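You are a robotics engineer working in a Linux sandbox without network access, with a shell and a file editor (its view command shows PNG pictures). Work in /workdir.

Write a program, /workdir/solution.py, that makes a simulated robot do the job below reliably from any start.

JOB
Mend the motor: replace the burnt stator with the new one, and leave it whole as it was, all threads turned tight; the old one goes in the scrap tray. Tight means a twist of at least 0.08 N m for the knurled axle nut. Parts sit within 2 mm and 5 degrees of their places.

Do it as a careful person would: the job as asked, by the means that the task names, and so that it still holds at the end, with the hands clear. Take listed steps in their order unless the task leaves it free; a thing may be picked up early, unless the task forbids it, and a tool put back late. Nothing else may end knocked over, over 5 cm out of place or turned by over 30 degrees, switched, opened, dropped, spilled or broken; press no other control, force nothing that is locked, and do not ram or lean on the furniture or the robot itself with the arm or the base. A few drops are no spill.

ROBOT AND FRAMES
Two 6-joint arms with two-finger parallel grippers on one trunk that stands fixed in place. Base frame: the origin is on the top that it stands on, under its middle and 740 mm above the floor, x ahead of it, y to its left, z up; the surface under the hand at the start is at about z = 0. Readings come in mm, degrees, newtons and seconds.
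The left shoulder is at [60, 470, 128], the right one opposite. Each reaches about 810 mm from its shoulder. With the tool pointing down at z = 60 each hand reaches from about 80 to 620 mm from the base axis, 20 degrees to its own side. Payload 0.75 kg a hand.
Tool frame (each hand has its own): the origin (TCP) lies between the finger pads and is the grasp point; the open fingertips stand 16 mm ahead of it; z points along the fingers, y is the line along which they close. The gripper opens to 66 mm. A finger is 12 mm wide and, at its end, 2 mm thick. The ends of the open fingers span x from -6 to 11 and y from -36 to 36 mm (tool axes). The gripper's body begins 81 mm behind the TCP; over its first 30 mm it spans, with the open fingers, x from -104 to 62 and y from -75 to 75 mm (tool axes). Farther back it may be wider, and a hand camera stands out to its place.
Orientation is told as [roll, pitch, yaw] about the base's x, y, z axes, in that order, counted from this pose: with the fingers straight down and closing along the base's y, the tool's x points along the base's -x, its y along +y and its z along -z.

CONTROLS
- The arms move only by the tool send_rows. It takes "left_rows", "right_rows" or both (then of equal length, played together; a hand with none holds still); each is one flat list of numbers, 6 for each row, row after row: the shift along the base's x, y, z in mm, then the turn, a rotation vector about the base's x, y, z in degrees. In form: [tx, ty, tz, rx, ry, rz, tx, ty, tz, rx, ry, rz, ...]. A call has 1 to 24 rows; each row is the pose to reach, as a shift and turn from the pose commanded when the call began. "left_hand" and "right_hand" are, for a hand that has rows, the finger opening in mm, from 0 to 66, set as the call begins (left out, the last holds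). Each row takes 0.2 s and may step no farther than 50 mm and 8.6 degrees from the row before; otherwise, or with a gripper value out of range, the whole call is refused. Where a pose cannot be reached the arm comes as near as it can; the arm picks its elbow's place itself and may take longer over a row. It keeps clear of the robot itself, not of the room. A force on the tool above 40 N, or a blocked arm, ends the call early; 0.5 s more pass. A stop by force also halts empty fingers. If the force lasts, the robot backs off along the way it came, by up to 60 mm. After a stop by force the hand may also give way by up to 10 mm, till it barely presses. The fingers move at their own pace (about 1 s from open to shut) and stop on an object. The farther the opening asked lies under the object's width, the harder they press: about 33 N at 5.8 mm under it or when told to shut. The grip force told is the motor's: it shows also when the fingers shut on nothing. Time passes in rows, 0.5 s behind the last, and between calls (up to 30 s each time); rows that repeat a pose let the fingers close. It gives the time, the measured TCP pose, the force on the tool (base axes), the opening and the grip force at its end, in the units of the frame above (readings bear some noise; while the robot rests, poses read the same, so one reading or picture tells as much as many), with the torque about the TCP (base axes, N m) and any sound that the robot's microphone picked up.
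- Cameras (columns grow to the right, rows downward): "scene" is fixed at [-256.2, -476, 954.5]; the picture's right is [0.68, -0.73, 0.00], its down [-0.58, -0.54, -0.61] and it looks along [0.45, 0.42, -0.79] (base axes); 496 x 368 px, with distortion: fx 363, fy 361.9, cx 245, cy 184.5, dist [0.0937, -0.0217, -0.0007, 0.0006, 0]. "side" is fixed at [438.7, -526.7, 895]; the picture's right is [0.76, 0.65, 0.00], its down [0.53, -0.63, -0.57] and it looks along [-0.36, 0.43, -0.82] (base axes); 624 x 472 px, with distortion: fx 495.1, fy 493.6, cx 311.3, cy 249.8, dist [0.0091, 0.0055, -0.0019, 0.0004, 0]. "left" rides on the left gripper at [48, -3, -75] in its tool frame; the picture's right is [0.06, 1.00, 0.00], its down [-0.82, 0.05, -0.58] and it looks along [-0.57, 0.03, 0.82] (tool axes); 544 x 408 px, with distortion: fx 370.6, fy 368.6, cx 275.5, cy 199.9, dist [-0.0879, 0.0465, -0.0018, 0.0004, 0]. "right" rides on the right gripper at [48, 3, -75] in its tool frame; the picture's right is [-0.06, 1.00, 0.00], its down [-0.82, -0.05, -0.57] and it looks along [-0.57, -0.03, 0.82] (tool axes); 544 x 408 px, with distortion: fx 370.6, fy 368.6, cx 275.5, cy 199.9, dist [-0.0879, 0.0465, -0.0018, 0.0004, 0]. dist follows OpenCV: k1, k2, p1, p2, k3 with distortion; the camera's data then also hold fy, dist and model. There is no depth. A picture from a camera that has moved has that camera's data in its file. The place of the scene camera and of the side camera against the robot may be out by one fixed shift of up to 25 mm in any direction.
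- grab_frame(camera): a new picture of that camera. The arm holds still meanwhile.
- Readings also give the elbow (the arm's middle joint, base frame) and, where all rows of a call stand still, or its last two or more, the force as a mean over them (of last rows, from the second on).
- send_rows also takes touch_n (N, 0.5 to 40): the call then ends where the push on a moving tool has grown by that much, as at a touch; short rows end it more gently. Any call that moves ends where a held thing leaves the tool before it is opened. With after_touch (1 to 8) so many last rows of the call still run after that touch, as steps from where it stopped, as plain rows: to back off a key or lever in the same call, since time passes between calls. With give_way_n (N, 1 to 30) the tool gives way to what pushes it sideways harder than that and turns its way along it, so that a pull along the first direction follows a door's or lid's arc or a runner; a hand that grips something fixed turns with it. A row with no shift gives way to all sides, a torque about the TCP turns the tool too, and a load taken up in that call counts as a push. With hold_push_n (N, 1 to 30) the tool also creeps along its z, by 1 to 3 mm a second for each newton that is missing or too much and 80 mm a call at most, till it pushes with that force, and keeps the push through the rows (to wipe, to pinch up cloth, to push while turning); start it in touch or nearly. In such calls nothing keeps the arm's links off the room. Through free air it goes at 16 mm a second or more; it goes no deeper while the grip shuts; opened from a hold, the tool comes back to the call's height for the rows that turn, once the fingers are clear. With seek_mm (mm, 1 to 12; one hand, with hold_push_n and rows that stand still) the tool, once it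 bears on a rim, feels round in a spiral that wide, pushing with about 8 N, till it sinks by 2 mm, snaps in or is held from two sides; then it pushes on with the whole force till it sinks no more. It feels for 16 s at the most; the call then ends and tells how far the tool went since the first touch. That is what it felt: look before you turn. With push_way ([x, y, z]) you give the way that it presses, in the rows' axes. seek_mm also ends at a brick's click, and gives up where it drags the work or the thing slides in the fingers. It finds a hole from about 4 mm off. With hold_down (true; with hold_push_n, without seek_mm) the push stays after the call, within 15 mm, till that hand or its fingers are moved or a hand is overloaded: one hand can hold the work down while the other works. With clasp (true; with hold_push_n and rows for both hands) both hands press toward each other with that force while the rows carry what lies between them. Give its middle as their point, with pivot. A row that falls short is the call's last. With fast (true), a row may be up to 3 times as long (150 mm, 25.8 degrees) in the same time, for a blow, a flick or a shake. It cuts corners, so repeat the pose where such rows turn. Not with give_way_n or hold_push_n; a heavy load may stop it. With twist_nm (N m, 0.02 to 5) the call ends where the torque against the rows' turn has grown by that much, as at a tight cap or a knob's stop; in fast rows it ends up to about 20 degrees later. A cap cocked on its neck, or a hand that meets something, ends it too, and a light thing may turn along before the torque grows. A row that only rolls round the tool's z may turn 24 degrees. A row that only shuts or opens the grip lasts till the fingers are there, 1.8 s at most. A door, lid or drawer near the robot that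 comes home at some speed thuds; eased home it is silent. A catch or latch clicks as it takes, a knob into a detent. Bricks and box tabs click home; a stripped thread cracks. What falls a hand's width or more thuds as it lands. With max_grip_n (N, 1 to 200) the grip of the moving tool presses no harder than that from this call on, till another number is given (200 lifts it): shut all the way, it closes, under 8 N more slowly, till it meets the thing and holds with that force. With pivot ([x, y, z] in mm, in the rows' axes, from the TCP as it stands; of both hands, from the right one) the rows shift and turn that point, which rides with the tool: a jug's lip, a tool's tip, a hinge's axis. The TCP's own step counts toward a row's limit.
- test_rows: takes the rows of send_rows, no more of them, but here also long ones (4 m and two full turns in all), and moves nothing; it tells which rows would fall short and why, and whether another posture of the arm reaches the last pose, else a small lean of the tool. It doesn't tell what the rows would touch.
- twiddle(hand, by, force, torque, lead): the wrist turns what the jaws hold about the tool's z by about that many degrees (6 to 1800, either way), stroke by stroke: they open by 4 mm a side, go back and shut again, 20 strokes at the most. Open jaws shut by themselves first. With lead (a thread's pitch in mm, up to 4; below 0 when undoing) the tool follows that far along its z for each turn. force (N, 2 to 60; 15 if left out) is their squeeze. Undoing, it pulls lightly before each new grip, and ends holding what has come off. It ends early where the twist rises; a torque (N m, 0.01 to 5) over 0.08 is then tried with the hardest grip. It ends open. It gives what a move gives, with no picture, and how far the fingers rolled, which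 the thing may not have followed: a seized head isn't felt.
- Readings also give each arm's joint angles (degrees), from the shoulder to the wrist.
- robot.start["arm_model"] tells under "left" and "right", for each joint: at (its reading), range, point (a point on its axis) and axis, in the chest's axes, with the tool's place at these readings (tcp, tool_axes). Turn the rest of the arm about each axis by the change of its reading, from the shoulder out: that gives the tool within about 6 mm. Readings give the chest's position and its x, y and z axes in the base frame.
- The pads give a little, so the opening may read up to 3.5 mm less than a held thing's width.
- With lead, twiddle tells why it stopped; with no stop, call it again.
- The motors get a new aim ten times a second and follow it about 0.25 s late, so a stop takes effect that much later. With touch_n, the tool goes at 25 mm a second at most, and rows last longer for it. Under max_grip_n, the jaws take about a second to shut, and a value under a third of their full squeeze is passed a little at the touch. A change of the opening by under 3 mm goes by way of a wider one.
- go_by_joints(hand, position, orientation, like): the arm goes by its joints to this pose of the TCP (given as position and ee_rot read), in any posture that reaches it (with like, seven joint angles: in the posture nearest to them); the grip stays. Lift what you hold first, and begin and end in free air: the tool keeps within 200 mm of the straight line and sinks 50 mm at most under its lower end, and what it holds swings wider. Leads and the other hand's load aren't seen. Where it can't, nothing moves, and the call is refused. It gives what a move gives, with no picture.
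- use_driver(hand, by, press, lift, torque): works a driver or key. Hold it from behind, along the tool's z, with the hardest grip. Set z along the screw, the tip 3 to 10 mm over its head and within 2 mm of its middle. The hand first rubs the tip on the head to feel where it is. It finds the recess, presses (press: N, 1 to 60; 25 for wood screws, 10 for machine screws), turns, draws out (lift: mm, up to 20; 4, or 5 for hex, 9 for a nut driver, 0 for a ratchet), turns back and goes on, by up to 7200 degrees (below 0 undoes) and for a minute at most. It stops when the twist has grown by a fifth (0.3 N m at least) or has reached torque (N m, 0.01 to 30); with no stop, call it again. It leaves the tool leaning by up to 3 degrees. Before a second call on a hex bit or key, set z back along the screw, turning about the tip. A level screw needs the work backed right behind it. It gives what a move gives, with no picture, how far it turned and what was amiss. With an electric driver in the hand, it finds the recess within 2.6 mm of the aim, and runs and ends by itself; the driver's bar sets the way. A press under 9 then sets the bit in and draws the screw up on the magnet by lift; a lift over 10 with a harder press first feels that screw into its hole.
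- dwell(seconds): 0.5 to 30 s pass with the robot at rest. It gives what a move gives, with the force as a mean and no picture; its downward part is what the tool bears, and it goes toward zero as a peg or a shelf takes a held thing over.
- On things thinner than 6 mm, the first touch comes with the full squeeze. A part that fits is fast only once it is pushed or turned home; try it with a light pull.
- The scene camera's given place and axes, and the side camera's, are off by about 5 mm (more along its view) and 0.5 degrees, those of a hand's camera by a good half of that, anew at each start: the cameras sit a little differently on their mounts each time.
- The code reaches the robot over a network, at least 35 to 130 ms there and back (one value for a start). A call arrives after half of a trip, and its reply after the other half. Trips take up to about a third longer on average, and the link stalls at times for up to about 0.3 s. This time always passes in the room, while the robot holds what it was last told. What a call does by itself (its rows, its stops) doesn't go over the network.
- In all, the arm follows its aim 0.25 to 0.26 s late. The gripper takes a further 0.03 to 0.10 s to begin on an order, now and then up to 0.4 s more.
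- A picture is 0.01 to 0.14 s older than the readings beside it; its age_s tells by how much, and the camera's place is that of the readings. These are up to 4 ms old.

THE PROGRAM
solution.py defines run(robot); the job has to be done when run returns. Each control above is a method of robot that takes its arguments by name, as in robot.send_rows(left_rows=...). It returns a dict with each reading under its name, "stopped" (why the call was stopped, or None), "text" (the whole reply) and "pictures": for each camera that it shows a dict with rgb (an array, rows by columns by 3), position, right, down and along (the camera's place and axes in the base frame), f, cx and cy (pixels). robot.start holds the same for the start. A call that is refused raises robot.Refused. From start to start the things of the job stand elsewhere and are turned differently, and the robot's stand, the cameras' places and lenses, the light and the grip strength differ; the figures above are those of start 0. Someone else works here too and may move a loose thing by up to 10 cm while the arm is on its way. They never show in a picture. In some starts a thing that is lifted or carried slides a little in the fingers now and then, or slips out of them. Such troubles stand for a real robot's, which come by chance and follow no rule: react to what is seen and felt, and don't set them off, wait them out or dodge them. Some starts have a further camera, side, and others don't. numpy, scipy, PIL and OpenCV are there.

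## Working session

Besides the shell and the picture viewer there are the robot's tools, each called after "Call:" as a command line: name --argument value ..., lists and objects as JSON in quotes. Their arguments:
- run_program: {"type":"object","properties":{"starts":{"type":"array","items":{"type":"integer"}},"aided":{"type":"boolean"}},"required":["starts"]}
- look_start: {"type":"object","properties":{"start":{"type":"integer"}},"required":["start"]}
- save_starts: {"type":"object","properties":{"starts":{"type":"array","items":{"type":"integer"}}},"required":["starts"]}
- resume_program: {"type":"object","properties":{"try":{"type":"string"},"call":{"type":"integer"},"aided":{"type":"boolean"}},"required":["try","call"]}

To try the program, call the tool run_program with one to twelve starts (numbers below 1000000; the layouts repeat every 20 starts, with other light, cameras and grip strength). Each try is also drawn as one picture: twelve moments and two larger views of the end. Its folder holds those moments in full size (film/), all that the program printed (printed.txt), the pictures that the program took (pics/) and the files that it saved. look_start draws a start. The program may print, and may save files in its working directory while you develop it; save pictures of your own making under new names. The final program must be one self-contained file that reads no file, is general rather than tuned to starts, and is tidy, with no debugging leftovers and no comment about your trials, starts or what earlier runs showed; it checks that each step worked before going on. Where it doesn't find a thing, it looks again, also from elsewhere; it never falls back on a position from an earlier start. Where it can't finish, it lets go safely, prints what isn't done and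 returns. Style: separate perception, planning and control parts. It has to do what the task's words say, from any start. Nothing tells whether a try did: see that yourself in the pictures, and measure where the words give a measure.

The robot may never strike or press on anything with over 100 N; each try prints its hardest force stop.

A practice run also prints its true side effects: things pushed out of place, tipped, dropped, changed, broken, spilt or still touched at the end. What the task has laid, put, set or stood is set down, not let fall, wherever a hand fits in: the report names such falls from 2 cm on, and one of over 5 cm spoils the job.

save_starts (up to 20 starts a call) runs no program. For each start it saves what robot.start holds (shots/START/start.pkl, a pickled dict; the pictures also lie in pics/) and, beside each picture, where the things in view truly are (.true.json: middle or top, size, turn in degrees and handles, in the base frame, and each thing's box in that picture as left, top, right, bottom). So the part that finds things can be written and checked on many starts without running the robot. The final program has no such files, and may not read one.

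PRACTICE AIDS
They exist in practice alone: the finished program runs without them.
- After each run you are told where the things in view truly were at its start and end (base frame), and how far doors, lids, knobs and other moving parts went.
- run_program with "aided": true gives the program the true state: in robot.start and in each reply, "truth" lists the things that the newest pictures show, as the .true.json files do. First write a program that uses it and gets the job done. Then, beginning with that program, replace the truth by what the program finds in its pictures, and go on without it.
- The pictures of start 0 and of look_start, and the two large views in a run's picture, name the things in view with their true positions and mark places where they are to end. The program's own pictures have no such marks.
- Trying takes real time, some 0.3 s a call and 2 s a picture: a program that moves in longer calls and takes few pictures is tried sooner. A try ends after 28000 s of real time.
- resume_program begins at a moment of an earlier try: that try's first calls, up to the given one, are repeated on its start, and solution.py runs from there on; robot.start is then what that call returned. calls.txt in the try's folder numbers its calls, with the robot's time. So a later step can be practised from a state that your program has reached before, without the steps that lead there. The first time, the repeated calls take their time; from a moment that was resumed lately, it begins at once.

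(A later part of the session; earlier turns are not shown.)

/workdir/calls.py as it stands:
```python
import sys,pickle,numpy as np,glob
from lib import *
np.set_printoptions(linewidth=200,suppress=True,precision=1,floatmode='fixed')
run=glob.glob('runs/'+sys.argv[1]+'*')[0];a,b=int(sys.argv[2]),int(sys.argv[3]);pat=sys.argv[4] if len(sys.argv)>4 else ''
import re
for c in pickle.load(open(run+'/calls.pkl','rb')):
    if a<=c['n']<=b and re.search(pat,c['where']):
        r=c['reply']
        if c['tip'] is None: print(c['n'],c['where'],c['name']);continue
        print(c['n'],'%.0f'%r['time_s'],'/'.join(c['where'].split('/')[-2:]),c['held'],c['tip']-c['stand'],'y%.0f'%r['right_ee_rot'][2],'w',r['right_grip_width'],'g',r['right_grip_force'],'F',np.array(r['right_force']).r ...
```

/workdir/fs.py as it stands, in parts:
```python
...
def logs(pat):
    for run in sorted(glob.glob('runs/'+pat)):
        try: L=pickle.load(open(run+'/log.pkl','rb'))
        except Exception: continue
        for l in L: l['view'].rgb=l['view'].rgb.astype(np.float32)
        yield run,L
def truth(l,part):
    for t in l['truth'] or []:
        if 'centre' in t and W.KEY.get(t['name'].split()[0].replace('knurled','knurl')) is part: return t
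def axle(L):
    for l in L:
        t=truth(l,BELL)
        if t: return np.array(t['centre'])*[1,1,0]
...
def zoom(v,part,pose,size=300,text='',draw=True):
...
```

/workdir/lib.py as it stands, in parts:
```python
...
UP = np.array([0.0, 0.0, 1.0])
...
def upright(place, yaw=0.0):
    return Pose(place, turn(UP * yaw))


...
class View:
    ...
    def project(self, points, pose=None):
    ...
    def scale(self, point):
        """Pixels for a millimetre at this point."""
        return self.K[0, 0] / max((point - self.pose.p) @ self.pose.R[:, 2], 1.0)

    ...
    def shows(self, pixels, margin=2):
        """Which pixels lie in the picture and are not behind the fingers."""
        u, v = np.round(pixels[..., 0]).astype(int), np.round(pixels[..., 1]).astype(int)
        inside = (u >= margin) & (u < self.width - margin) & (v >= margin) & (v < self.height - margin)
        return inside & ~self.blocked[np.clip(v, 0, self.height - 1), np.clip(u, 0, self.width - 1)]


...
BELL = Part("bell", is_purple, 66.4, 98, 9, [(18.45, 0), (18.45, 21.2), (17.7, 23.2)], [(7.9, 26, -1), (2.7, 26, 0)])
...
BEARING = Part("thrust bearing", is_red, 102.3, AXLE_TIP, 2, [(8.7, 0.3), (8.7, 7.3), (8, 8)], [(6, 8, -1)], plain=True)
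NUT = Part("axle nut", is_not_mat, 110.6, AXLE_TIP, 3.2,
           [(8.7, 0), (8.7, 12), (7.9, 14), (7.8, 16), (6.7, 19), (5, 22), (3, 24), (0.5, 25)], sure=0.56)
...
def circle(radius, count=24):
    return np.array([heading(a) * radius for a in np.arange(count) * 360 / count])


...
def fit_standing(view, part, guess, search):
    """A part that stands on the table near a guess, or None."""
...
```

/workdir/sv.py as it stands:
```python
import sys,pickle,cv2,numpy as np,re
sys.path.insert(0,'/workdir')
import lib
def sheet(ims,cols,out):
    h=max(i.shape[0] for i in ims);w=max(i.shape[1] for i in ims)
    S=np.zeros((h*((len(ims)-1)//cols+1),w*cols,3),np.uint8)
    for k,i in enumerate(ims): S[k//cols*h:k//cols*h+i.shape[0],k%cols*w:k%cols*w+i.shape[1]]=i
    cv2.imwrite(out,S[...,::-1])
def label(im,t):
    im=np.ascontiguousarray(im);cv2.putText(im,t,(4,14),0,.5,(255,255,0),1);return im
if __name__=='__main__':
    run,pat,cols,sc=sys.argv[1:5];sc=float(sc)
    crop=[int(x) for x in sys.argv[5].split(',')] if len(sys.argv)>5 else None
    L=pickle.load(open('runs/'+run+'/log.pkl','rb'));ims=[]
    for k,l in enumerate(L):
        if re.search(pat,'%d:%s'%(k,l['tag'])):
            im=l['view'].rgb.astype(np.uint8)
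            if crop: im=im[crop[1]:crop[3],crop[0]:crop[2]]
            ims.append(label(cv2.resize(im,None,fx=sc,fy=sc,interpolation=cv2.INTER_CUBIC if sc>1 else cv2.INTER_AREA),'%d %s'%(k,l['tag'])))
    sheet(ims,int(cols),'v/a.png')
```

Call:
run_program --starts '[0,5,10,13]' --aided true

```text
start 0: the program ran to its end; ended at 371 s after 277 calls; force stops 4, the hardest at 52 N; side effects: none; picture: runs/031_start0/film.png
truly, at the start (base frame, mm): new stator middle [68.0, -278.0, 10.0], turned 81.0 degrees; purple motor bell middle [108.0, -20.0, 80.0], turned -90.0 degrees; long white propeller middle [108.0, -20.0, 98.0], turned -90.0 degrees; red thrust bearing middle [108.0, -20.0, 107.0], turned -90.0 degrees; knurled axle nut middle [108.0, -20.0, 124.0], turned -90.0 degrees; scrap tray top [199.0, -360.0, 4.0], turned -73.0 degrees; scrap tray middle [199.0, -360.0, 12.0], turned -73.0 degrees; duct tape middle [483.0, 410.0, 24.0], turned -60.0 degrees; ruler middle [513.0, -430.0, 2.0], turned -84.0 degrees; leaflet middle [403.0, -42.0, 133.0], turned -93.0 degrees
truly, at the end (base frame, mm): new stator middle [68.0, -278.0, 10.0], turned 81.0 degrees; purple motor bell middle [189.0, -280.0, 16.0], turned -88.0 degrees; long white propeller middle [237.0, -206.0, 6.0], turned -122.0 degrees; red thrust bearing middle [265.0, -70.0, 9.0], turned -130.0 degrees; knurled axle nut middle [224.0, -4.0, 12.0], turned 2.0 degrees; burnt stator middle [108.0, -20.0, 76.0], turned -79.0 degrees; scrap tray top [199.0, -360.0, 4.0], turned -73.0 degrees; leaflet middle [403.0, -42.0, 133.0], turned -93.0 degrees; duct tape middle [483.0, 410.0, 24.0], turned -60.0 degrees; scrap tray middle [199.0, -360.0, 12.0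], turned -73.0 degrees
  ! 126 194 move  heard: thud
axle nut carry ([226.0, -4.0, 12.0], 0, 3.0)
  ! 158 229 move  heard: thud
thrust bearing carry ([265.0, -70.0, 9.0], 90, -130.0)
  ! 192 269 move  heard: thud
propeller carry ([235.0, -203.0, 5.0], 0, -123.0)
  ! 224 309 move  heard: thud
bell carry ([189.0, -280.0, 16.0], 8, -88.0)
burnt stator axle ([108.0, -20.0, 76.0], 0, -76.0)
  ! 273 367 take_off/draw_up/rise/move burnt  stopped in row 13 (right hand): the force on the tool passed its limit at 52 N (the readings are from after th
burnt stator the burnt stator is not in the fingers
  ! 274 369 pick_up/approach/travel/move/move  stopped in row 3 (right hand): the force on the tool passed its limit at 52 N (the readings are from after the
  ! 275 370 pick_up/approach/travel/move/move  stopped in row 3 (right hand): the force on the tool passed its limit at 45 N (the readings are from after the
  ! 276 371 pick_up/approach/travel/move/move  stopped in row 3 (right hand): the force on the tool passed its limit at 50 N (the readings are from after the
new stator the arm is held up (stopped in row 3 (right hand): the force on the tool passed its limit at 50 N (the readings are from after the stop); the commanded pose is now the measured one)
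nut {'centre': [224.0, -4.0, 12.0], 'yaw': 2.0, 'tilt': 0}
END n277 t371 pics 45 cpu 13

start 5: the program ran to its end; ended at 351 s after 263 calls; force stops 1, the hardest at 43 N; side effects: none; picture: runs/031_start5/film.png
truly, at the start (base frame, mm): new stator middle [40.0, -192.0, 10.0], turned -11.0 degrees; purple motor bell middle [158.0, 30.0, 80.0], turned -90.0 degrees; long white propeller middle [158.0, 30.0, 98.0], turned -90.0 degrees; red thrust bearing middle [158.0, 30.0, 107.0], turned -90.0 degrees; knurled axle nut middle [158.0, 30.0, 124.0], turned -90.0 degrees; scrap tray top [188.0, -180.0, 4.0], turned -15.0 degrees; duct tape middle [533.0, 460.0, 24.0], turned -60.0 degrees; scrap tray middle [188.0, -180.0, 12.0], turned -15.0 degrees
truly, at the end (base frame, mm): new stator middle [66.0, -131.0, 10.0], turned -7.0 degrees; purple motor bell middle [29.0, -329.0, 13.0], turned -99.0 degrees; long white propeller middle [313.0, -95.0, 5.0], turned -90.0 degrees; red thrust bearing middle [350.0, 13.0, 4.0], turned -46.0 degrees; knurled axle nut middle [276.0, 5.0, 12.0], turned -2.0 degrees; burnt stator middle [158.0, 30.0, 76.0], turned -90.0 degrees; scrap tray top [188.0, -180.0, 4.0], turned -15.0 degrees; scrap tray middle [188.0, -180.0, 12.0], turned -15.0 degrees; duct tape middle [533.0, 460.0, 24.0], turned -60.0 degrees; leaflet middle [474.0, 34.0, 133.0], turned -83.0 degrees
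  ! 121 188 move  heard: thud
axle nut carry ([276.0, 5.0, 12.0], 0, -2.0)
thrust bearing axle ([350.0, 13.0, 4.0], 180, -46.0)
  ! 185 261 move  heard: thud
propeller carry ([313.0, -95.0, 5.0], 0, -90.0)
  ! 215 298 take_off/draw_up/rise/move bell stopped in row 13 (right hand): the force on the tool passed its limit at 43 N (the readings are from after th
bell the bell is not in the fingers
burnt stator the burnt stator is not in the fingers
  ! 230 315 pick_up/approach/grip  heard: thud
  ! 247 333 move  heard: thud
new stator carry ([66.0, -131.0, 10.0], 0, -7.0)
nut {'centre': [276.0, 5.0, 12.0], 'yaw': -2.0, 'tilt': 0}
END n263 t351 pics 44 cpu 13

start 10: the program ran to its end; ended at 417 s after 323 calls; force stops 0; side effects: none; picture: runs/031_start10/film.png
truly, at the start (base frame, mm): new stator middle [277.0, 12.0, 10.0], turned 103.0 degrees; purple motor bell middle [158.0, 30.0, 80.0], turned -90.0 degrees; long white propeller middle [158.0, 30.0, 98.0], turned -90.0 degrees; red thrust bearing middle [158.0, 30.0, 107.0], turned -90.0 degrees; knurled axle nut middle [158.0, 30.0, 124.0], turned -90.0 degrees; burnt stator middle [158.0, 30.0, 76.0], turned -90.0 degrees; scrap tray top [195.0, -175.0, 4.0], turned -98.0 degrees; leaflet middle [430.0, 83.0, 133.0], turned -91.0 degrees; scrap tray middle [195.0, -175.0, 12.0], turned -98.0 degrees; ruler middle [563.0, -380.0, 2.0], turned -84.0 degrees
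truly, at the end (base frame, mm): new stator middle [97.0, -209.0, 10.0], turned 172.0 degrees; purple motor bell middle [308.0, -131.0, 13.0], turned -90.0 degrees; long white propeller middle [48.0, -141.0, 5.0], turned -102.0 degrees; red thrust bearing middle [283.0, -15.0, 4.0], turned -91.0 degrees; knurled axle nut middle [294.0, 209.0, 9.0], turned 110.0 degrees; burnt stator middle [197.0, -176.0, 14.0], turned -37.0 degrees; scrap tray top [195.0, -174.0, 4.0], turned -97.0 degrees; scrap tray middle [195.0, -174.0, 12.0], turned -97.0 degrees; duct tape middle [533.0, 460.0, 24.0], turned -60.0 degrees; leaflet middle [430.0, 83.0, 133.0], turned -91.0 degrees
  ! 130 196 grip  heard: thud
axle nut axle ([294.0, 209.0, 9.0], 90, 110.0)
  ! 152 221 move  heard: thud
thrust bearing carry ([283.0, -15.0, 4.0], 0, -91.0)
  ! 185 258 move  heard: thud
propeller carry ([73.0, -146.0, 5.0], 0, -90.0)
  ! 220 301 move  heard: thud
bell carry ([308.0, -131.0, 13.0], 0, -90.0)
burnt stator axle ([158.0, 30.0, 76.0], 0, -82.0)
new stator carry ([97.0, -209.0, 10.0], 0, 172.0)
nut {'centre': [294.0, 209.0, 9.0], 'yaw': 110.0, 'tilt': 90}
END n323 t417 pics 53 cpu 16

start 13: the program ran to its end; ended at 344 s after 264 calls; force stops 0; side effects: none; picture: runs/031_start13/film.png
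truly, at the start (base frame, mm): new stator middle [113.0, -200.0, 10.0], turned -174.0 degrees; purple motor bell middle [158.0, 30.0, 80.0], turned -90.0 degrees; long white propeller middle [158.0, 30.0, 98.0], turned -90.0 degrees; red thrust bearing middle [158.0, 30.0, 107.0], turned -90.0 degrees; knurled axle nut middle [158.0, 30.0, 124.0], turned -90.0 degrees; burnt stator middle [158.0, 30.0, 76.0], turned -90.0 degrees; scrap tray top [225.0, -221.0, 4.0], turned 174.0 degrees; scrap tray middle [225.0, -221.0, 12.0], turned 174.0 degrees; duct tape middle [533.0, 460.0, 24.0], turned -60.0 degrees; ruler middle [563.0, -380.0, 2.0], turned -84.0 degrees
truly, at the end (base frame, mm): new stator middle [273.0, 4.0, 10.0], turned -128.0 degrees; purple motor bell middle [156.0, -176.0, 13.0], turned 68.0 degrees; long white propeller middle [63.0, -199.0, 5.0], turned -90.0 degrees; red thrust bearing middle [238.0, 66.0, 4.0], turned -17.0 degrees; knurled axle nut middle [240.0, 155.0, 9.0], turned 154.0 degrees; burnt stator middle [158.0, 30.0, 76.0], turned -90.0 degrees; scrap tray top [239.0, -222.0, 4.0], turned 168.0 degrees; leaflet middle [445.0, 67.0, 133.0], turned -85.0 degrees; scrap tray middle [239.0, -222.0, 12.0], turned 168.0 degrees; duct tape middle [533.0, 460.0, 24.0], turned -60.0 degrees
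  ! 126 188 grip  heard: thud
axle nut axle ([240.0, 155.0, 9.0], 90, 154.0)
  ! 146 211 grip  heard: thud
thrust bearing axle ([238.0, 66.0, 4.0], 180, -17.0)
  ! 168 236 move  heard: thud
propeller carry ([63.0, -199.0, 5.0], 0, -90.0)
bell axle ([159.0, 39.0, 105.0], 38, -96.0)
bell the bell is not in the fingers
burnt stator the burnt stator is not in the fingers
  ! 234 312 pick_up/approach/grip  heard: thud
new stator carry ([273.0, 4.0, 10.0], 0, -128.0)
nut {'centre': [240.0, 155.0, 9.0], 'yaw': 154.0, 'tilt': 90}
END n264 t344 pics 42 cpu 13
```

```bash
cd /workdir && python3 - <<'EOF'
from fs import *
ims=[]
for run,L in logs('031*'):
    ax=axle(L);st=[l['stand'] for l in L if 'stand' in l]
    for part in (NUT,BEARING,BELL):
        c=[]
        for k,l in enumerate(L):
            t=truth(l,part);v=l['view']
            if t and t['tilt']>5 and l['held']!=part.name:
                p=np.array(t['centre'])+(l.get('stand',st[-1]).p-ax)
                if v.shows(v.project(p+circle(12))).all(): c.append((v.scale(p),k,p,t))
        for s,k,p,t in sorted(c,key=lambda x:-x[0])[:3]:
            v=L[k]['view'];f=fit_standing(v,part,upright(p*[1,1,0]),12)
            ims.append(zoom(v,BELL,upright(p-UP*13),200,'%s t%d %.1f %s'%(run[-2:],t['tilt'],s,f is not None),False))
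sheet(ims,6,'v/a.png')
EOF
python3 calls.py 031_start0 272 273 | cut -c1-110;python3 calls.py 031_start5 214 215 | cut -c1-110
```

```text
272 364 close_on/grip  [-0.3 -1.3 70.1] y89 w 29.7 g 33.1 F [-1 -3 -3] T -0.01 
273 367 rise/move burnt  [ 0.1 -1.4 93.2] y89 w 4.6 g 32.7 F [ 1 11  9] T -0.03 stopped in row 13 (right hand)
214 295 close_on/grip  [-0.5 -0.6 75.6] y92 w 36.5 g 33.4 F [ -2 -13  -4] T 0.0 
215 298 rise/move bell [-0.1  0.1 98.2] y92 w 4.7 g 33.0 F [ 2 12  8] T 0.01 stopped in row 13 (right hand): t
```

View /workdir/v/a.png

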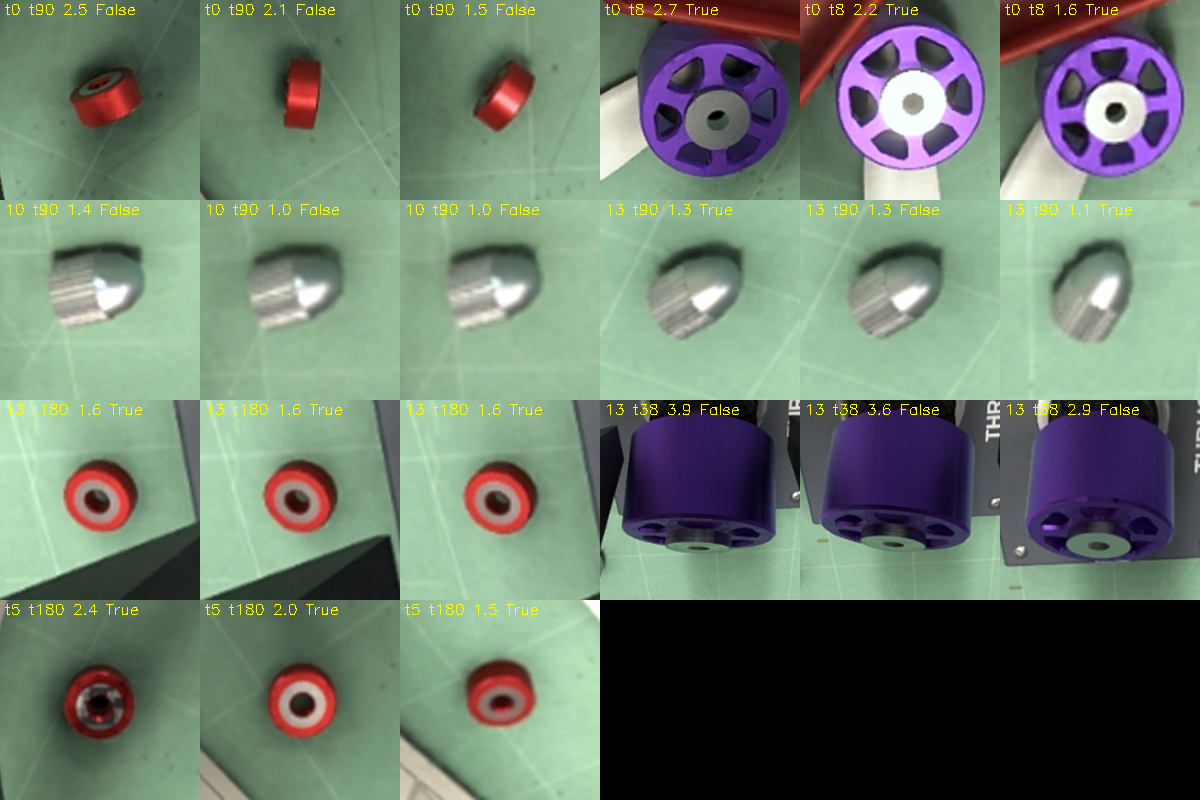

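```bash
cd /workdir; ls; wc -l lib.py; cat build.sh; cat dev_solution.py; ls runs | tail -5
```

```text
__pycache__
all11.pkl
ana.py
bak
build.sh
bund.py
bund2.py
calls.py
dbg.py
dev.py
dev_solution.py
drop_exp.py
e.py
e1.py
e2.py
e3.py
ed.py
exp.py
fs.py
jl.py
jm.pkl
jm.py
kin.py
lay.py
lib.py
mkset.py
mont.py
mount.pkl
neg.pkl
nutset.py
ov.py
pics
plot.py
pr.py
pv.py
recal.py
runs
sc.py
shots
solution.py
src
standset.pkl
start0
sur.pkl
sur.py
sv.py
t1.py
t10.py
t11.py
t12.py
t13.py
t14.py
t15.py
t16.py
t17.py
t18.py
t19.py
t2.py
t20.py
t21.py
t22.py
t23.py
t24.py
t25.py
t26.py
t27.py
t28.py
t29.py
t3.py
t30.py
t31.py
t32.py
t33.py
t34.py
t35.py
t36.py
t37.py
t38.py
t39.py
t4.py
t40.py
t41.py
t42.py
t43.py
t5.py
t6.py
t7.py
t8.py
t9.py
trb.py
trk.py
v
wrap.py
1724 lib.py
cd /workdir; cat src/*.py > lib.py; python3 -c "import lib"
import sys; sys.path.insert(0,'/workdir')
import wrap
def run(robot): wrap.main(robot)
029_start98
031_start0
031_start10
031_start13
031_start5
```

```bash
cd /workdir; cat src/g_job.py
```

```text
# =============================================================================
# Control: the job
# =============================================================================

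class Slipped(Trouble):
    """A part is not in the fingers when it should be."""


class Cell:
    """The working arm, and what it has seen of the things around it."""

    def __init__(self, robot):
        self.arm = Arm(robot, "right")
        self.calibration = self.arm.calibration
        self.ground = Ground()
        self.tray = None
        self.motor = [BURNT, BELL, PROPELLER, BEARING, NUT]    # the parts on the axle, from below
        self.loose = {}                                        # the parts on the table, with their poses
        self.held, self.hold = None, None                      # the part in the hand, and its pose there
        self.blade_yaw = None                                  # the propeller's yaw on the axle

    @property
    def stand(self):
        return self.calibration.stand()

    def space(self, without=None):
        others = {part: pose for part, pose in self.loose.items() if part is not without}
        cleared = [(without, self.loose[without])] if without in self.loose else []
        return Space(self.ground, self.arm.shoulder, self.stand, self.motor, self.tray, others, cleared)

    def seated(self, view, part, z=None):
        """The part's pose, if the view shows it on the axle."""
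        return fit_seated(view, part, self.stand, part.seat if z is None else z, self.blade_yaw)

    def look(self, landmark=None):
        """Take a picture and learn from it; landmark is a part that sits on the axle."""
        view = self.arm.look()
        if self.held:
            self.hold = fit_held(view, self.held, self.arm.tool, self.hold) or self.hold
        self.calibration.use_plate(view)
        pose = landmark and self.seated(view, landmark)
        if pose:
            self.calibration.use_axle(view, pose.apply(UP * landmark.height * 0.7))
        if self.held:
            view.blocked |= part_shadow(view, self.held, self.arm.tool @ self.hold)
        self.ground.note(view)
        return view

    def check_hold(self):
        if self.held and abs(self.arm.opening - (2 * self.held.radius - 0.8)) > 2.5:
            raise Slipped(f"the {self.held.name} is not in the fingers")

    def move(self, goal, **options):
        """A move through free air."""
        for _ in range(3):
            arrived = self.arm.move(goal, **options)
            self.check_hold()
            if arrived:
                return
        raise Trouble(f"the arm is held up ({self.arm.stopped})")

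    def travel(self, goal):
        """Go up, across and down to a pose, or as near to it as the arm reaches."""
        arm = self.arm
        if np.abs(arm.tool.step_to(goal)[[0, 1, 5]]).max() > 30:
            space = self.tray and self.space()
            outline = moving_outline(arm.opening, self.held, self.hold)
            if self.held is PROPELLER and arm.tip[2] < 60:
                self.move(space.sidestep(arm.tool, outline))
            if arm.tip[2] < CARRY - 15:
                self.move(arm.within_reach(arm.tool.at_height(CARRY + TIP_Z)))
            over = arm.within_reach(goal.at_height(max(CARRY + TIP_Z, goal.p[2])))
            for pose in (space.detour(arm.tool, over, outline) if space else []) + [over]:
                self.move(arm.within_reach(pose), stride=25)
        self.move(arm.within_reach(goal))

    def sweep(self, near=None):
        """Look over the table from above with the fingers wide open, first over a given place."""
        self.arm.grip(66)
        first = [] if near is None else [(*(near * [1, 1, 0] + [0, -30, 270]), WORK_YAW)]
        for *place, yaw in first + SURVEY:
            self.travel(pointing_down(place, yaw))
            yield self.arm.look()

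    def survey(self):
        """Find the stand, the tray and the new stator, and learn where the hand truly is."""
        calibration = self.calibration
        views = []
        for _ in range(2):
            views += self.sweep()
            mount = fit_mount(views, calibration.mount)
            if mount:
                calibration.mount = mount
            for view in views:
                calibration.place(view)
            matches = sorted(((*find_stand(view), view) for view in views), key=lambda match: -match[1])
            if mount and matches[0][1] > 0.6:
                break
        else:
            raise Trouble("the motor's stand was not found" if mount else "the fingers were not seen")
        calibration.state[calibration.STAND] = *matches[0][0].p[:2], 90 + wrap(matches[0][0].yaw - 90, 180)
        for *_, view in matches:
            calibration.use_plate(view)
        self.arm.gain = np.median([self.arm.gain * gain_of({"rgb": view.rgb}) for view in views], 0)
        self.study_motor()
        for view in views:
            calibration.place(view)
            self.ground.note(view)
        self.tray, score = find_tray(views, self.stand.p / 2 + self.arm.shoulder / 2, 400)
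        if score < 0.5:
            raise Trouble("the scrap tray was not found")
        if not (any(self.spot(view, STATOR) for view in views[::-1]) or self.search(STATOR)):
            raise Trouble("the new stator was not found")

    def study_motor(self):
        """Look at the motor from several sides, which sorts out the errors of the wrist."""
        self.blade_yaw = self.stand.yaw
        yaws = []
        for back, height, yaw in ((70, 200, 90), (45, 150, 140), (45, 150, 40), (10, 150, 10), (10, 150, 170), (10, 150, 90)):
            self.travel(hand_at(self.stand.p + UP * height - heading(yaw) * back, yaw))
            view = self.look(BELL if height < CARRY else None)
            pose = self.seated(view, PROPELLER)
            if pose:
                yaws.append(self.blade_yaw + wrap(pose.yaw - self.blade_yaw, 180))
                self.blade_yaw = np.median(yaws)
        if not yaws:
            raise Trouble("the propeller was not found on the motor")

    def spot(self, view, part):
        """Note where a part stands, if this view shows it in a place where it can be."""
        for pose in find_standing(view, part, view.pose.p * [1, 1, 0]):
            taken = [other.p for known, other in self.loose.items() if known is not part]
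            sight = pose.p + (view.pose.p - pose.p) * np.linspace(0, 135, 10)[:, None] / view.pose.p[2]
            if (np.linalg.norm(pose.p - self.arm.shoulder) < 640
                    and np.linalg.norm((sight - self.stand.p)[:, :2], axis=1).min() > 30    # not the motor itself
                    and all(np.linalg.norm(pose.p - place) > 18 for place in taken)):
                self.loose[part] = pose
                return True
        return False

    def search(self, part, near=None):
        """Look for a part around a place, and then all over the table."""
        self.loose.pop(part, None)
        for view in self.sweep(near):
            self.ground.note(view)
            if self.spot(view, part):
                return True
        return False


class Handler(Cell):
    """Picks parts up and puts them down."""

    def close_on(self, part, pose):
        """Grip a part that stands at this pose between the fingers."""
        arm = self.arm
        arm.grip(0)
        self.held = part
        self.hold = arm.tool.inverse() @ pose
        self.hold.p[1] = 0
        self.check_hold()

    def release(self, height):
        """Open the fingers, and go up till their tips are at this height."""
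        part, self.held = self.held, None
        self.arm.grip(part.opening)
        self.arm.rise(height)

    def recover(self, part):
        """Find a part that has got away. Unless it is seen on the table, it is felt for on the axle."""
        arm = self.arm
        lost_at, self.held = arm.tip, None
        may_be_back = part not in self.motor and np.linalg.norm((lost_at - self.stand.p)[:2]) < 25
        self.motor = [other for other in self.motor if other is not part]
        arm.grip(part.opening)
        if may_be_back:
            self.travel(hand_at(self.stand.p + UP * CARRY, WORK_YAW))
            may_be_back = self.seated(self.look(), part, AXLE_TIP - 2.5 if part is NUT else None)
        if may_be_back or not self.search(part, lost_at):
            self.motor.append(part)

    def take_off(self, part):
        """Draw the topmost part off the axle."""
        arm = self.arm
        yaw = self.blade_yaw if part is PROPELLER else WORK_YAW
        arm.grip(part.opening)
        self.travel(hand_at(self.stand.p + UP * (AXLE_TIP + 14), yaw))
        view = self.look(part)
        if part is PROPELLER:
            yaw = (self.seated(view, part) or upright(view.pose.p, yaw)).yaw
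        self.move(hand_at(self.stand.p + UP * (part.seat + part.height + 6), yaw), stride=10)
        self.look(part)
        goal = hand_at(self.stand.p + UP * (part.seat + part.hold), yaw)
        arm.glide(goal)
        arm.lower(goal)
        if part is PROPELLER:    # lower down, the fingers would take the bell's hub as well
            arm.settle(goal, across=1.5, along=1.8, lean=1.5)
        self.close_on(part, upright(self.stand.p + UP * part.seat, yaw))
        self.motor.remove(part)
        self.draw_up(AXLE_TIP + part.hold + 15)

    def draw_up(self, height):
        """Lift what has been gripped, and see that it came along."""
        for _ in range(3):
            self.arm.rise(height, stride=4)
            self.check_hold()
            if self.arm.tip[2] > height - 9:
                self.look()
                return
        raise Trouble(f"the {self.held.name} does not come free")

    def approach(self, part):
        """Bring the open hand over a part on the table; returns the hand's yaw."""
        arm = self.arm
        for attempt, aside in enumerate((0, 0, 45, -45, 0, 90)):
            pose = self.loose[part]
            yaws = [pose.yaw + k * 180 for k in (-1, 0, 1)] if part is PROPELLER else range(-90, 270, 15)
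            yaw = self.space(part).best_yaw(part, pose.p, yaws, WORK_YAW + aside)
            self.travel(hand_at(pose.p + UP * CARRY - heading(yaw) * 25, yaw))
            arm.grip(part.opening)
            for height, back, search in ((CARRY, 25, 12), (part.height + 45, 8, 8), (part.height + 8, 0, 5)):
                if height < CARRY:
                    self.move(hand_at(pose.p + UP * height - heading(yaw) * back, yaw))
                view = self.look()
                pose = fit_standing(view, part, pose, search)
                if pose is None and attempt > 2 and not back:    # the hand's shadow spoils the closest view
                    return yaw
                if pose is None:
                    break
                self.loose[part] = pose
                yaw += wrap(pose.yaw - yaw, 180) * (part is PROPELLER)
            else:
                return yaw
            if not (self.spot(view, part) or self.search(part, self.loose[part].p)):
                break
        raise Trouble(f"the {part.name} was not made out")

    def pick_up(self, part):
        """Take a part from the table."""
        yaw = self.approach(part)
        pose = self.loose[part]
        goal = hand_at(pose.p + UP * part.hold, yaw, NUT_OFFSET if part is NUT else TIP[0])
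        self.arm.glide(goal)
        if self.arm.lower(goal) > 4:
            raise Slipped(f"the fingers did not get down around the {part.name}")
        self.close_on(part, upright(pose.p, yaw))
        self.ground.bare |= self.space().footprint(part, self.loose.pop(part), 7)
        self.draw_up(part.hold + 30)
        if self.hold.inverse().apply(TIP)[2] > part.waist - 2.5 or self.hold.lean > 12:
            self.set_down(pose.p, yaw)
            raise Slipped(f"the {part.name} has slid in the fingers")

    def set_down(self, place, yaw):
        """Stand the held part on a level surface; None if something is in the way, else its pose."""
        arm, part = self.arm, self.held
        self.travel(carrying(self.hold, place + UP * 32, yaw))
        self.look()
        goal = carrying(self.hold, place, yaw)
        arm.glide(goal.moved(UP * 2))
        self.check_hold()
        height = arm.lower(goal, beyond=14)
        self.check_hold()
        if not -12 < height < 4.5:
            arm.rise(arm.tip[2] + 40)
            return None
        pose = arm.tool @ self.hold
        self.release(place[2] + part.height + 14)
        return upright([*pose.p[:2], place[2]], pose.yaw)

    def park(self):
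        """Stand the held part on a free place of the table."""
        part = self.held
        for _ in range(5):
            place = self.plan_parking(part)
            self.travel(carrying(self.hold, place.p + UP * (CARRY - part.hold) - heading(place.yaw) * 30, place.yaw))
            self.look()
            if self.space().room(place.p[None]) < part.radius + 12:
                continue
            pose = self.set_down(place.p, place.yaw)
            if pose:
                self.loose[part] = fit_standing(self.look(), part, pose, 5) or pose
                return
            self.ground.bare &= np.linalg.norm(self.ground.points - place.p, axis=-1) > 25
        raise Trouble(f"the {part.name} could not be set down")

    def plan_parking(self, part):
        """A place for a part that leaves room for the long propeller."""
        kept = dict(self.loose)
        if PROPELLER in self.motor:
            self.loose[PROPELLER] = self.space().parking(PROPELLER)
        place = self.space().parking(part)
        self.loose = kept
        return place

    def scrap(self):
        """Stand the held part in the tray."""
        part = self.held
        for _ in range(4):
            yaw = self.space().best_yaw(part, self.tray.p + UP * 4)
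            self.travel(carrying(self.hold, self.tray.p + UP * 215 - heading(yaw) * 45, yaw))
            tray, score = find_tray([self.look()], self.tray.p, 130)
            if score < 0.3:
                tray, score = find_tray(self.look_around(self.tray.p), self.tray.p, 160)
            moved, self.tray = np.linalg.norm(tray.p - self.tray.p), tray
            if score >= 0.3 and moved < 15 and self.set_down(tray.p + UP * 4, yaw):
                return
        raise Trouble(f"the {part.name} could not be put in the tray")

    def look_around(self, place):
        """Views of a place from above and from three sides."""
        views = []
        for yaw in (40, 90, 140):
            self.travel(hand_at(place + UP * 285 - heading(yaw) * 40, yaw))
            views.append(self.look())
        return views

    def put_on(self):
        """Slide the held part down the axle to its seat; the fingers stay shut."""
        arm, part = self.arm, self.held
        seat = AXLE_TIP - 2.5 if part is NUT else part.seat
        for miss in [(0, 0), (0, 0), (1.8, 0), (-1.8, 0), (0, 1.8), (0, -1.8)]:
            def goal(z):
                yaw = WORK_YAW
                if part is PROPELLER:
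                    yaw = self.blade_yaw - wrap((arm.tool @ self.hold).yaw - hand_yaw(arm.tool), 180)
                return carrying(self.hold, self.stand.p + [*miss, z], yaw)
            if np.linalg.norm(arm.tool.step_to(goal(0))[:2]) > 30:
                self.travel(goal(CARRY - part.hold))
                self.look()
            self.move(goal(AXLE_TIP + 14), stride=10)
            self.look()
            arm.glide(goal(part.entry))
            arm.settle(goal(part.entry + 4), along=2.5)
            self.check_hold()
            height = arm.lower(goal(seat), beyond=14)
            self.check_hold()
            if -12 < height < (2.5 if part is NUT else 3.5):
                self.motor.append(part)
                return
            arm.rise(arm.tip[2] + 12, stride=4)
            self.check_hold()
        self.park()
        raise Slipped(f"the {part.name} does not go on the axle as it is held")


class Job(Handler):
    """The steps of the repair."""

    def __init__(self, robot):
        super().__init__(robot)
        self.robot = robot
        self.strokes = 0    # half turns by which the nut has been undone
        self.undone = ["take the motor apart", "scrap the burnt stator", "fit the new stator",
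                       "put the motor together", "tighten the axle nut"]

    def clear_other_arm(self):
        other = Arm(self.robot, "left")
        if abs(other.tool.p[1]) < 350:
            other.move(pointing_down(other.shoulder + [220, 0, 330], 0))

    def grip_nut(self, yaw, height):
        """Grip the nut on the axle, with the hand's axis near the axle and the fingertips at this height."""
        arm = self.arm
        for _ in range(4):
            arm.grip(NUT.opening - 3)
            if np.linalg.norm((arm.tool.p - self.stand.p)[:2]) > 6 or arm.tip[2] > height + 10:
                arm.rise(142)
                self.travel(hand_at(self.stand.p + UP * 142, WORK_YAW, NUT_OFFSET))
                self.look(NUT)
                arm.glide(hand_at(self.stand.p + UP * (height - 3), WORK_YAW, NUT_OFFSET))
            goal = hand_at(self.stand.p + UP * height, yaw, NUT_OFFSET)
            arm.roll(wrap(hand_yaw(arm.tool) - 90) + 90 - yaw)
            arm.settle(goal, across=0.9, along=2.0, lean=1.0)
            arm.grip(0)
            if arm.opening < 8:
                raise Slipped("the axle nut is not on the axle")
            if self.holds_nut() and np.all(np.abs((goal.inverse() @ arm.tool).p) < [2.0, 3.0, 3.5]):
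                return
        raise Trouble("the fingers get no good hold of the axle nut")

    def holds_nut(self):
        """Whether the fingers are on the nut's knurl."""
        return abs(self.arm.opening - 16.6) < 1.2

    def unscrew(self):
        """Turn the nut, half a turn at a time, until a light pull lifts it off."""
        arm = self.arm
        for _ in range(30):
            self.grip_nut(0, min(114.5 + 0.4 * self.strokes, 119.5))
            start = arm.tool
            arm.roll(-180)
            self.strokes += 1
            if self.strokes < THREAD_STROKES - 3 or not self.holds_nut():
                continue
            height = arm.tip[2]
            arm.rise(height + 6)
            if arm.tip[2] > height + 2.5 and arm.force[2] > -12 and self.holds_nut():
                arm.rise(arm.tip[2] + 8, stride=4)
            if arm.tip[2] > height + 8 and self.holds_nut():
                self.held, self.hold = NUT, start.inverse() @ upright(self.stand.p + UP * (AXLE_TIP - 2.7))
                self.motor.remove(NUT)
                self.draw_up(145)
                return
            arm.ease(1.0)
        raise Trouble("the axle nut does not come off")

    def screw_on(self):
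        """Turn the nut down, at the end in short steps, until the twist shows that it is tight."""
        arm = self.arm
        idle, firm = [], 0
        for stroke in range(2 * THREAD_STROKES):
            self.grip_nut(180, 115.0 + max(3 - stroke, 0))
            start = arm.tool.p
            for step in [180] if stroke < THREAD_STROKES - 5 else [45] * 4:
                arm.roll(step)
                if stroke < THREAD_STROKES - 5:
                    idle.append(arm.twist)
                elif arm.twist > np.median(idle) + 0.07 or np.linalg.norm((arm.tool.p - start)[:2]) > 4:
                    twist = self.tighten() - np.mean(idle)
                    print(f"twist on the axle nut: {twist:.2f} N m")
                    firm += twist > TIGHT / 2
                    if twist > 1.25 * TIGHT or (twist > TIGHT and firm > 1):
                        return
                    break
            if firm > 3:
                break
        raise Trouble("the axle nut does not get tight")

    def tighten(self):
        """Turn the nut in small steps, which ends with the pads slipping on it; returns the twist read then."""
        self.grip_nut(135, 114.5)
        twists = []
        for _ in range(12):
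            self.arm.roll(5)
            twists.append(self.arm.twist)
        return np.mean(twists[4:])

    def align_propeller(self):
        """Turn the loose propeller back by a blade, if it no longer lies as it did."""
        arm = self.arm

        def astride(yaw, height=PROPELLER.seat):
            return hand_at(self.stand.p + UP * height - heading(yaw) * 50, yaw)
        for _ in range(3):
            arm.grip(46)
            arm.rise(150)
            self.move(astride(WORK_YAW, 155))
            yaw = fit_blades(self.look(BELL), self.stand, self.blade_yaw)
            if yaw is None or abs(yaw - self.blade_yaw) < 2.5:
                return
            self.move(astride(yaw, 155))
            arm.glide(astride(yaw))
            if arm.lower(astride(yaw)) < 3:
                arm.grip(25)
                for between in np.linspace(yaw, self.blade_yaw, int(abs(yaw - self.blade_yaw) / 12) + 2)[1:]:
                    self.move(astride(between), stride=6)
                arm.settle(astride(self.blade_yaw), across=1.0, along=3.0, lean=2.0)

    def persist(self, step, part):
        """Carry out a step with a part, and begin it again if the part gets away."""
        for _ in range(4):
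            try:
                return step(part)
            except Slipped as slip:
                print(f"{slip}; looking for it")
                self.recover(part)
        raise Trouble(f"the {part.name} keeps getting away")

    def remove(self, part):
        if part not in self.motor:
            self.pick_up(part)
        elif part is NUT:
            self.unscrew()
        else:
            self.take_off(part)
        if part is BURNT:
            self.scrap()
        else:
            self.park()

    def install(self, part):
        if part in self.motor:
            self.take_off(part)
        else:
            self.pick_up(part)
        self.put_on()
        self.release(AXLE_TIP + 14)
        for yaw in (135, 45, WORK_YAW):
            if self.seated(self.look(part), part):
                return
            self.move(hand_at(self.stand.p + UP * 145 - heading(yaw) * 15, yaw))
        raise Slipped(f"the {part.name} is not on its seat")

    def fasten(self, part):
        if part not in self.motor:
            self.pick_up(part)
            self.put_on()
            self.held = None
            self.arm.roll(90)
        self.align_propeller()
        self.screw_on()

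    def done(self):
        self.undone.pop(0)

    def carry_out(self):
        self.clear_other_arm()
        self.survey()
        for part in (NUT, BEARING, PROPELLER, BELL):
            self.persist(self.remove, part)
        self.done()
        self.persist(self.remove, BURNT)
        self.done()
        self.persist(self.install, STATOR)
        self.done()
        for part in (BELL, PROPELLER, BEARING):
            self.persist(self.install, part)
        self.done()
        self.persist(self.fasten, NUT)
        self.done()

    def withdraw(self):
        """Set down what is still held, let go, and take the hand clear."""
        if self.held and self.arm.opening > 5:
            self.park()
        self.held = None
        self.arm.grip(np.clip(self.arm.opening, 32, 66))
        self.arm.rise(CARRY)
        self.move(hand_at(self.arm.tip * [1, 1, 0] + [0, -80, 230], WORK_YAW))


def run(robot):
    job = Job(robot)
    for step in (job.carry_out, job.withdraw):
        try:
            step()
        except (Trouble, robot.Refused) as trouble:
            print("stopped:", trouble)
    if job.undone:
        print("not done:", "; ".join(job.undone))
```

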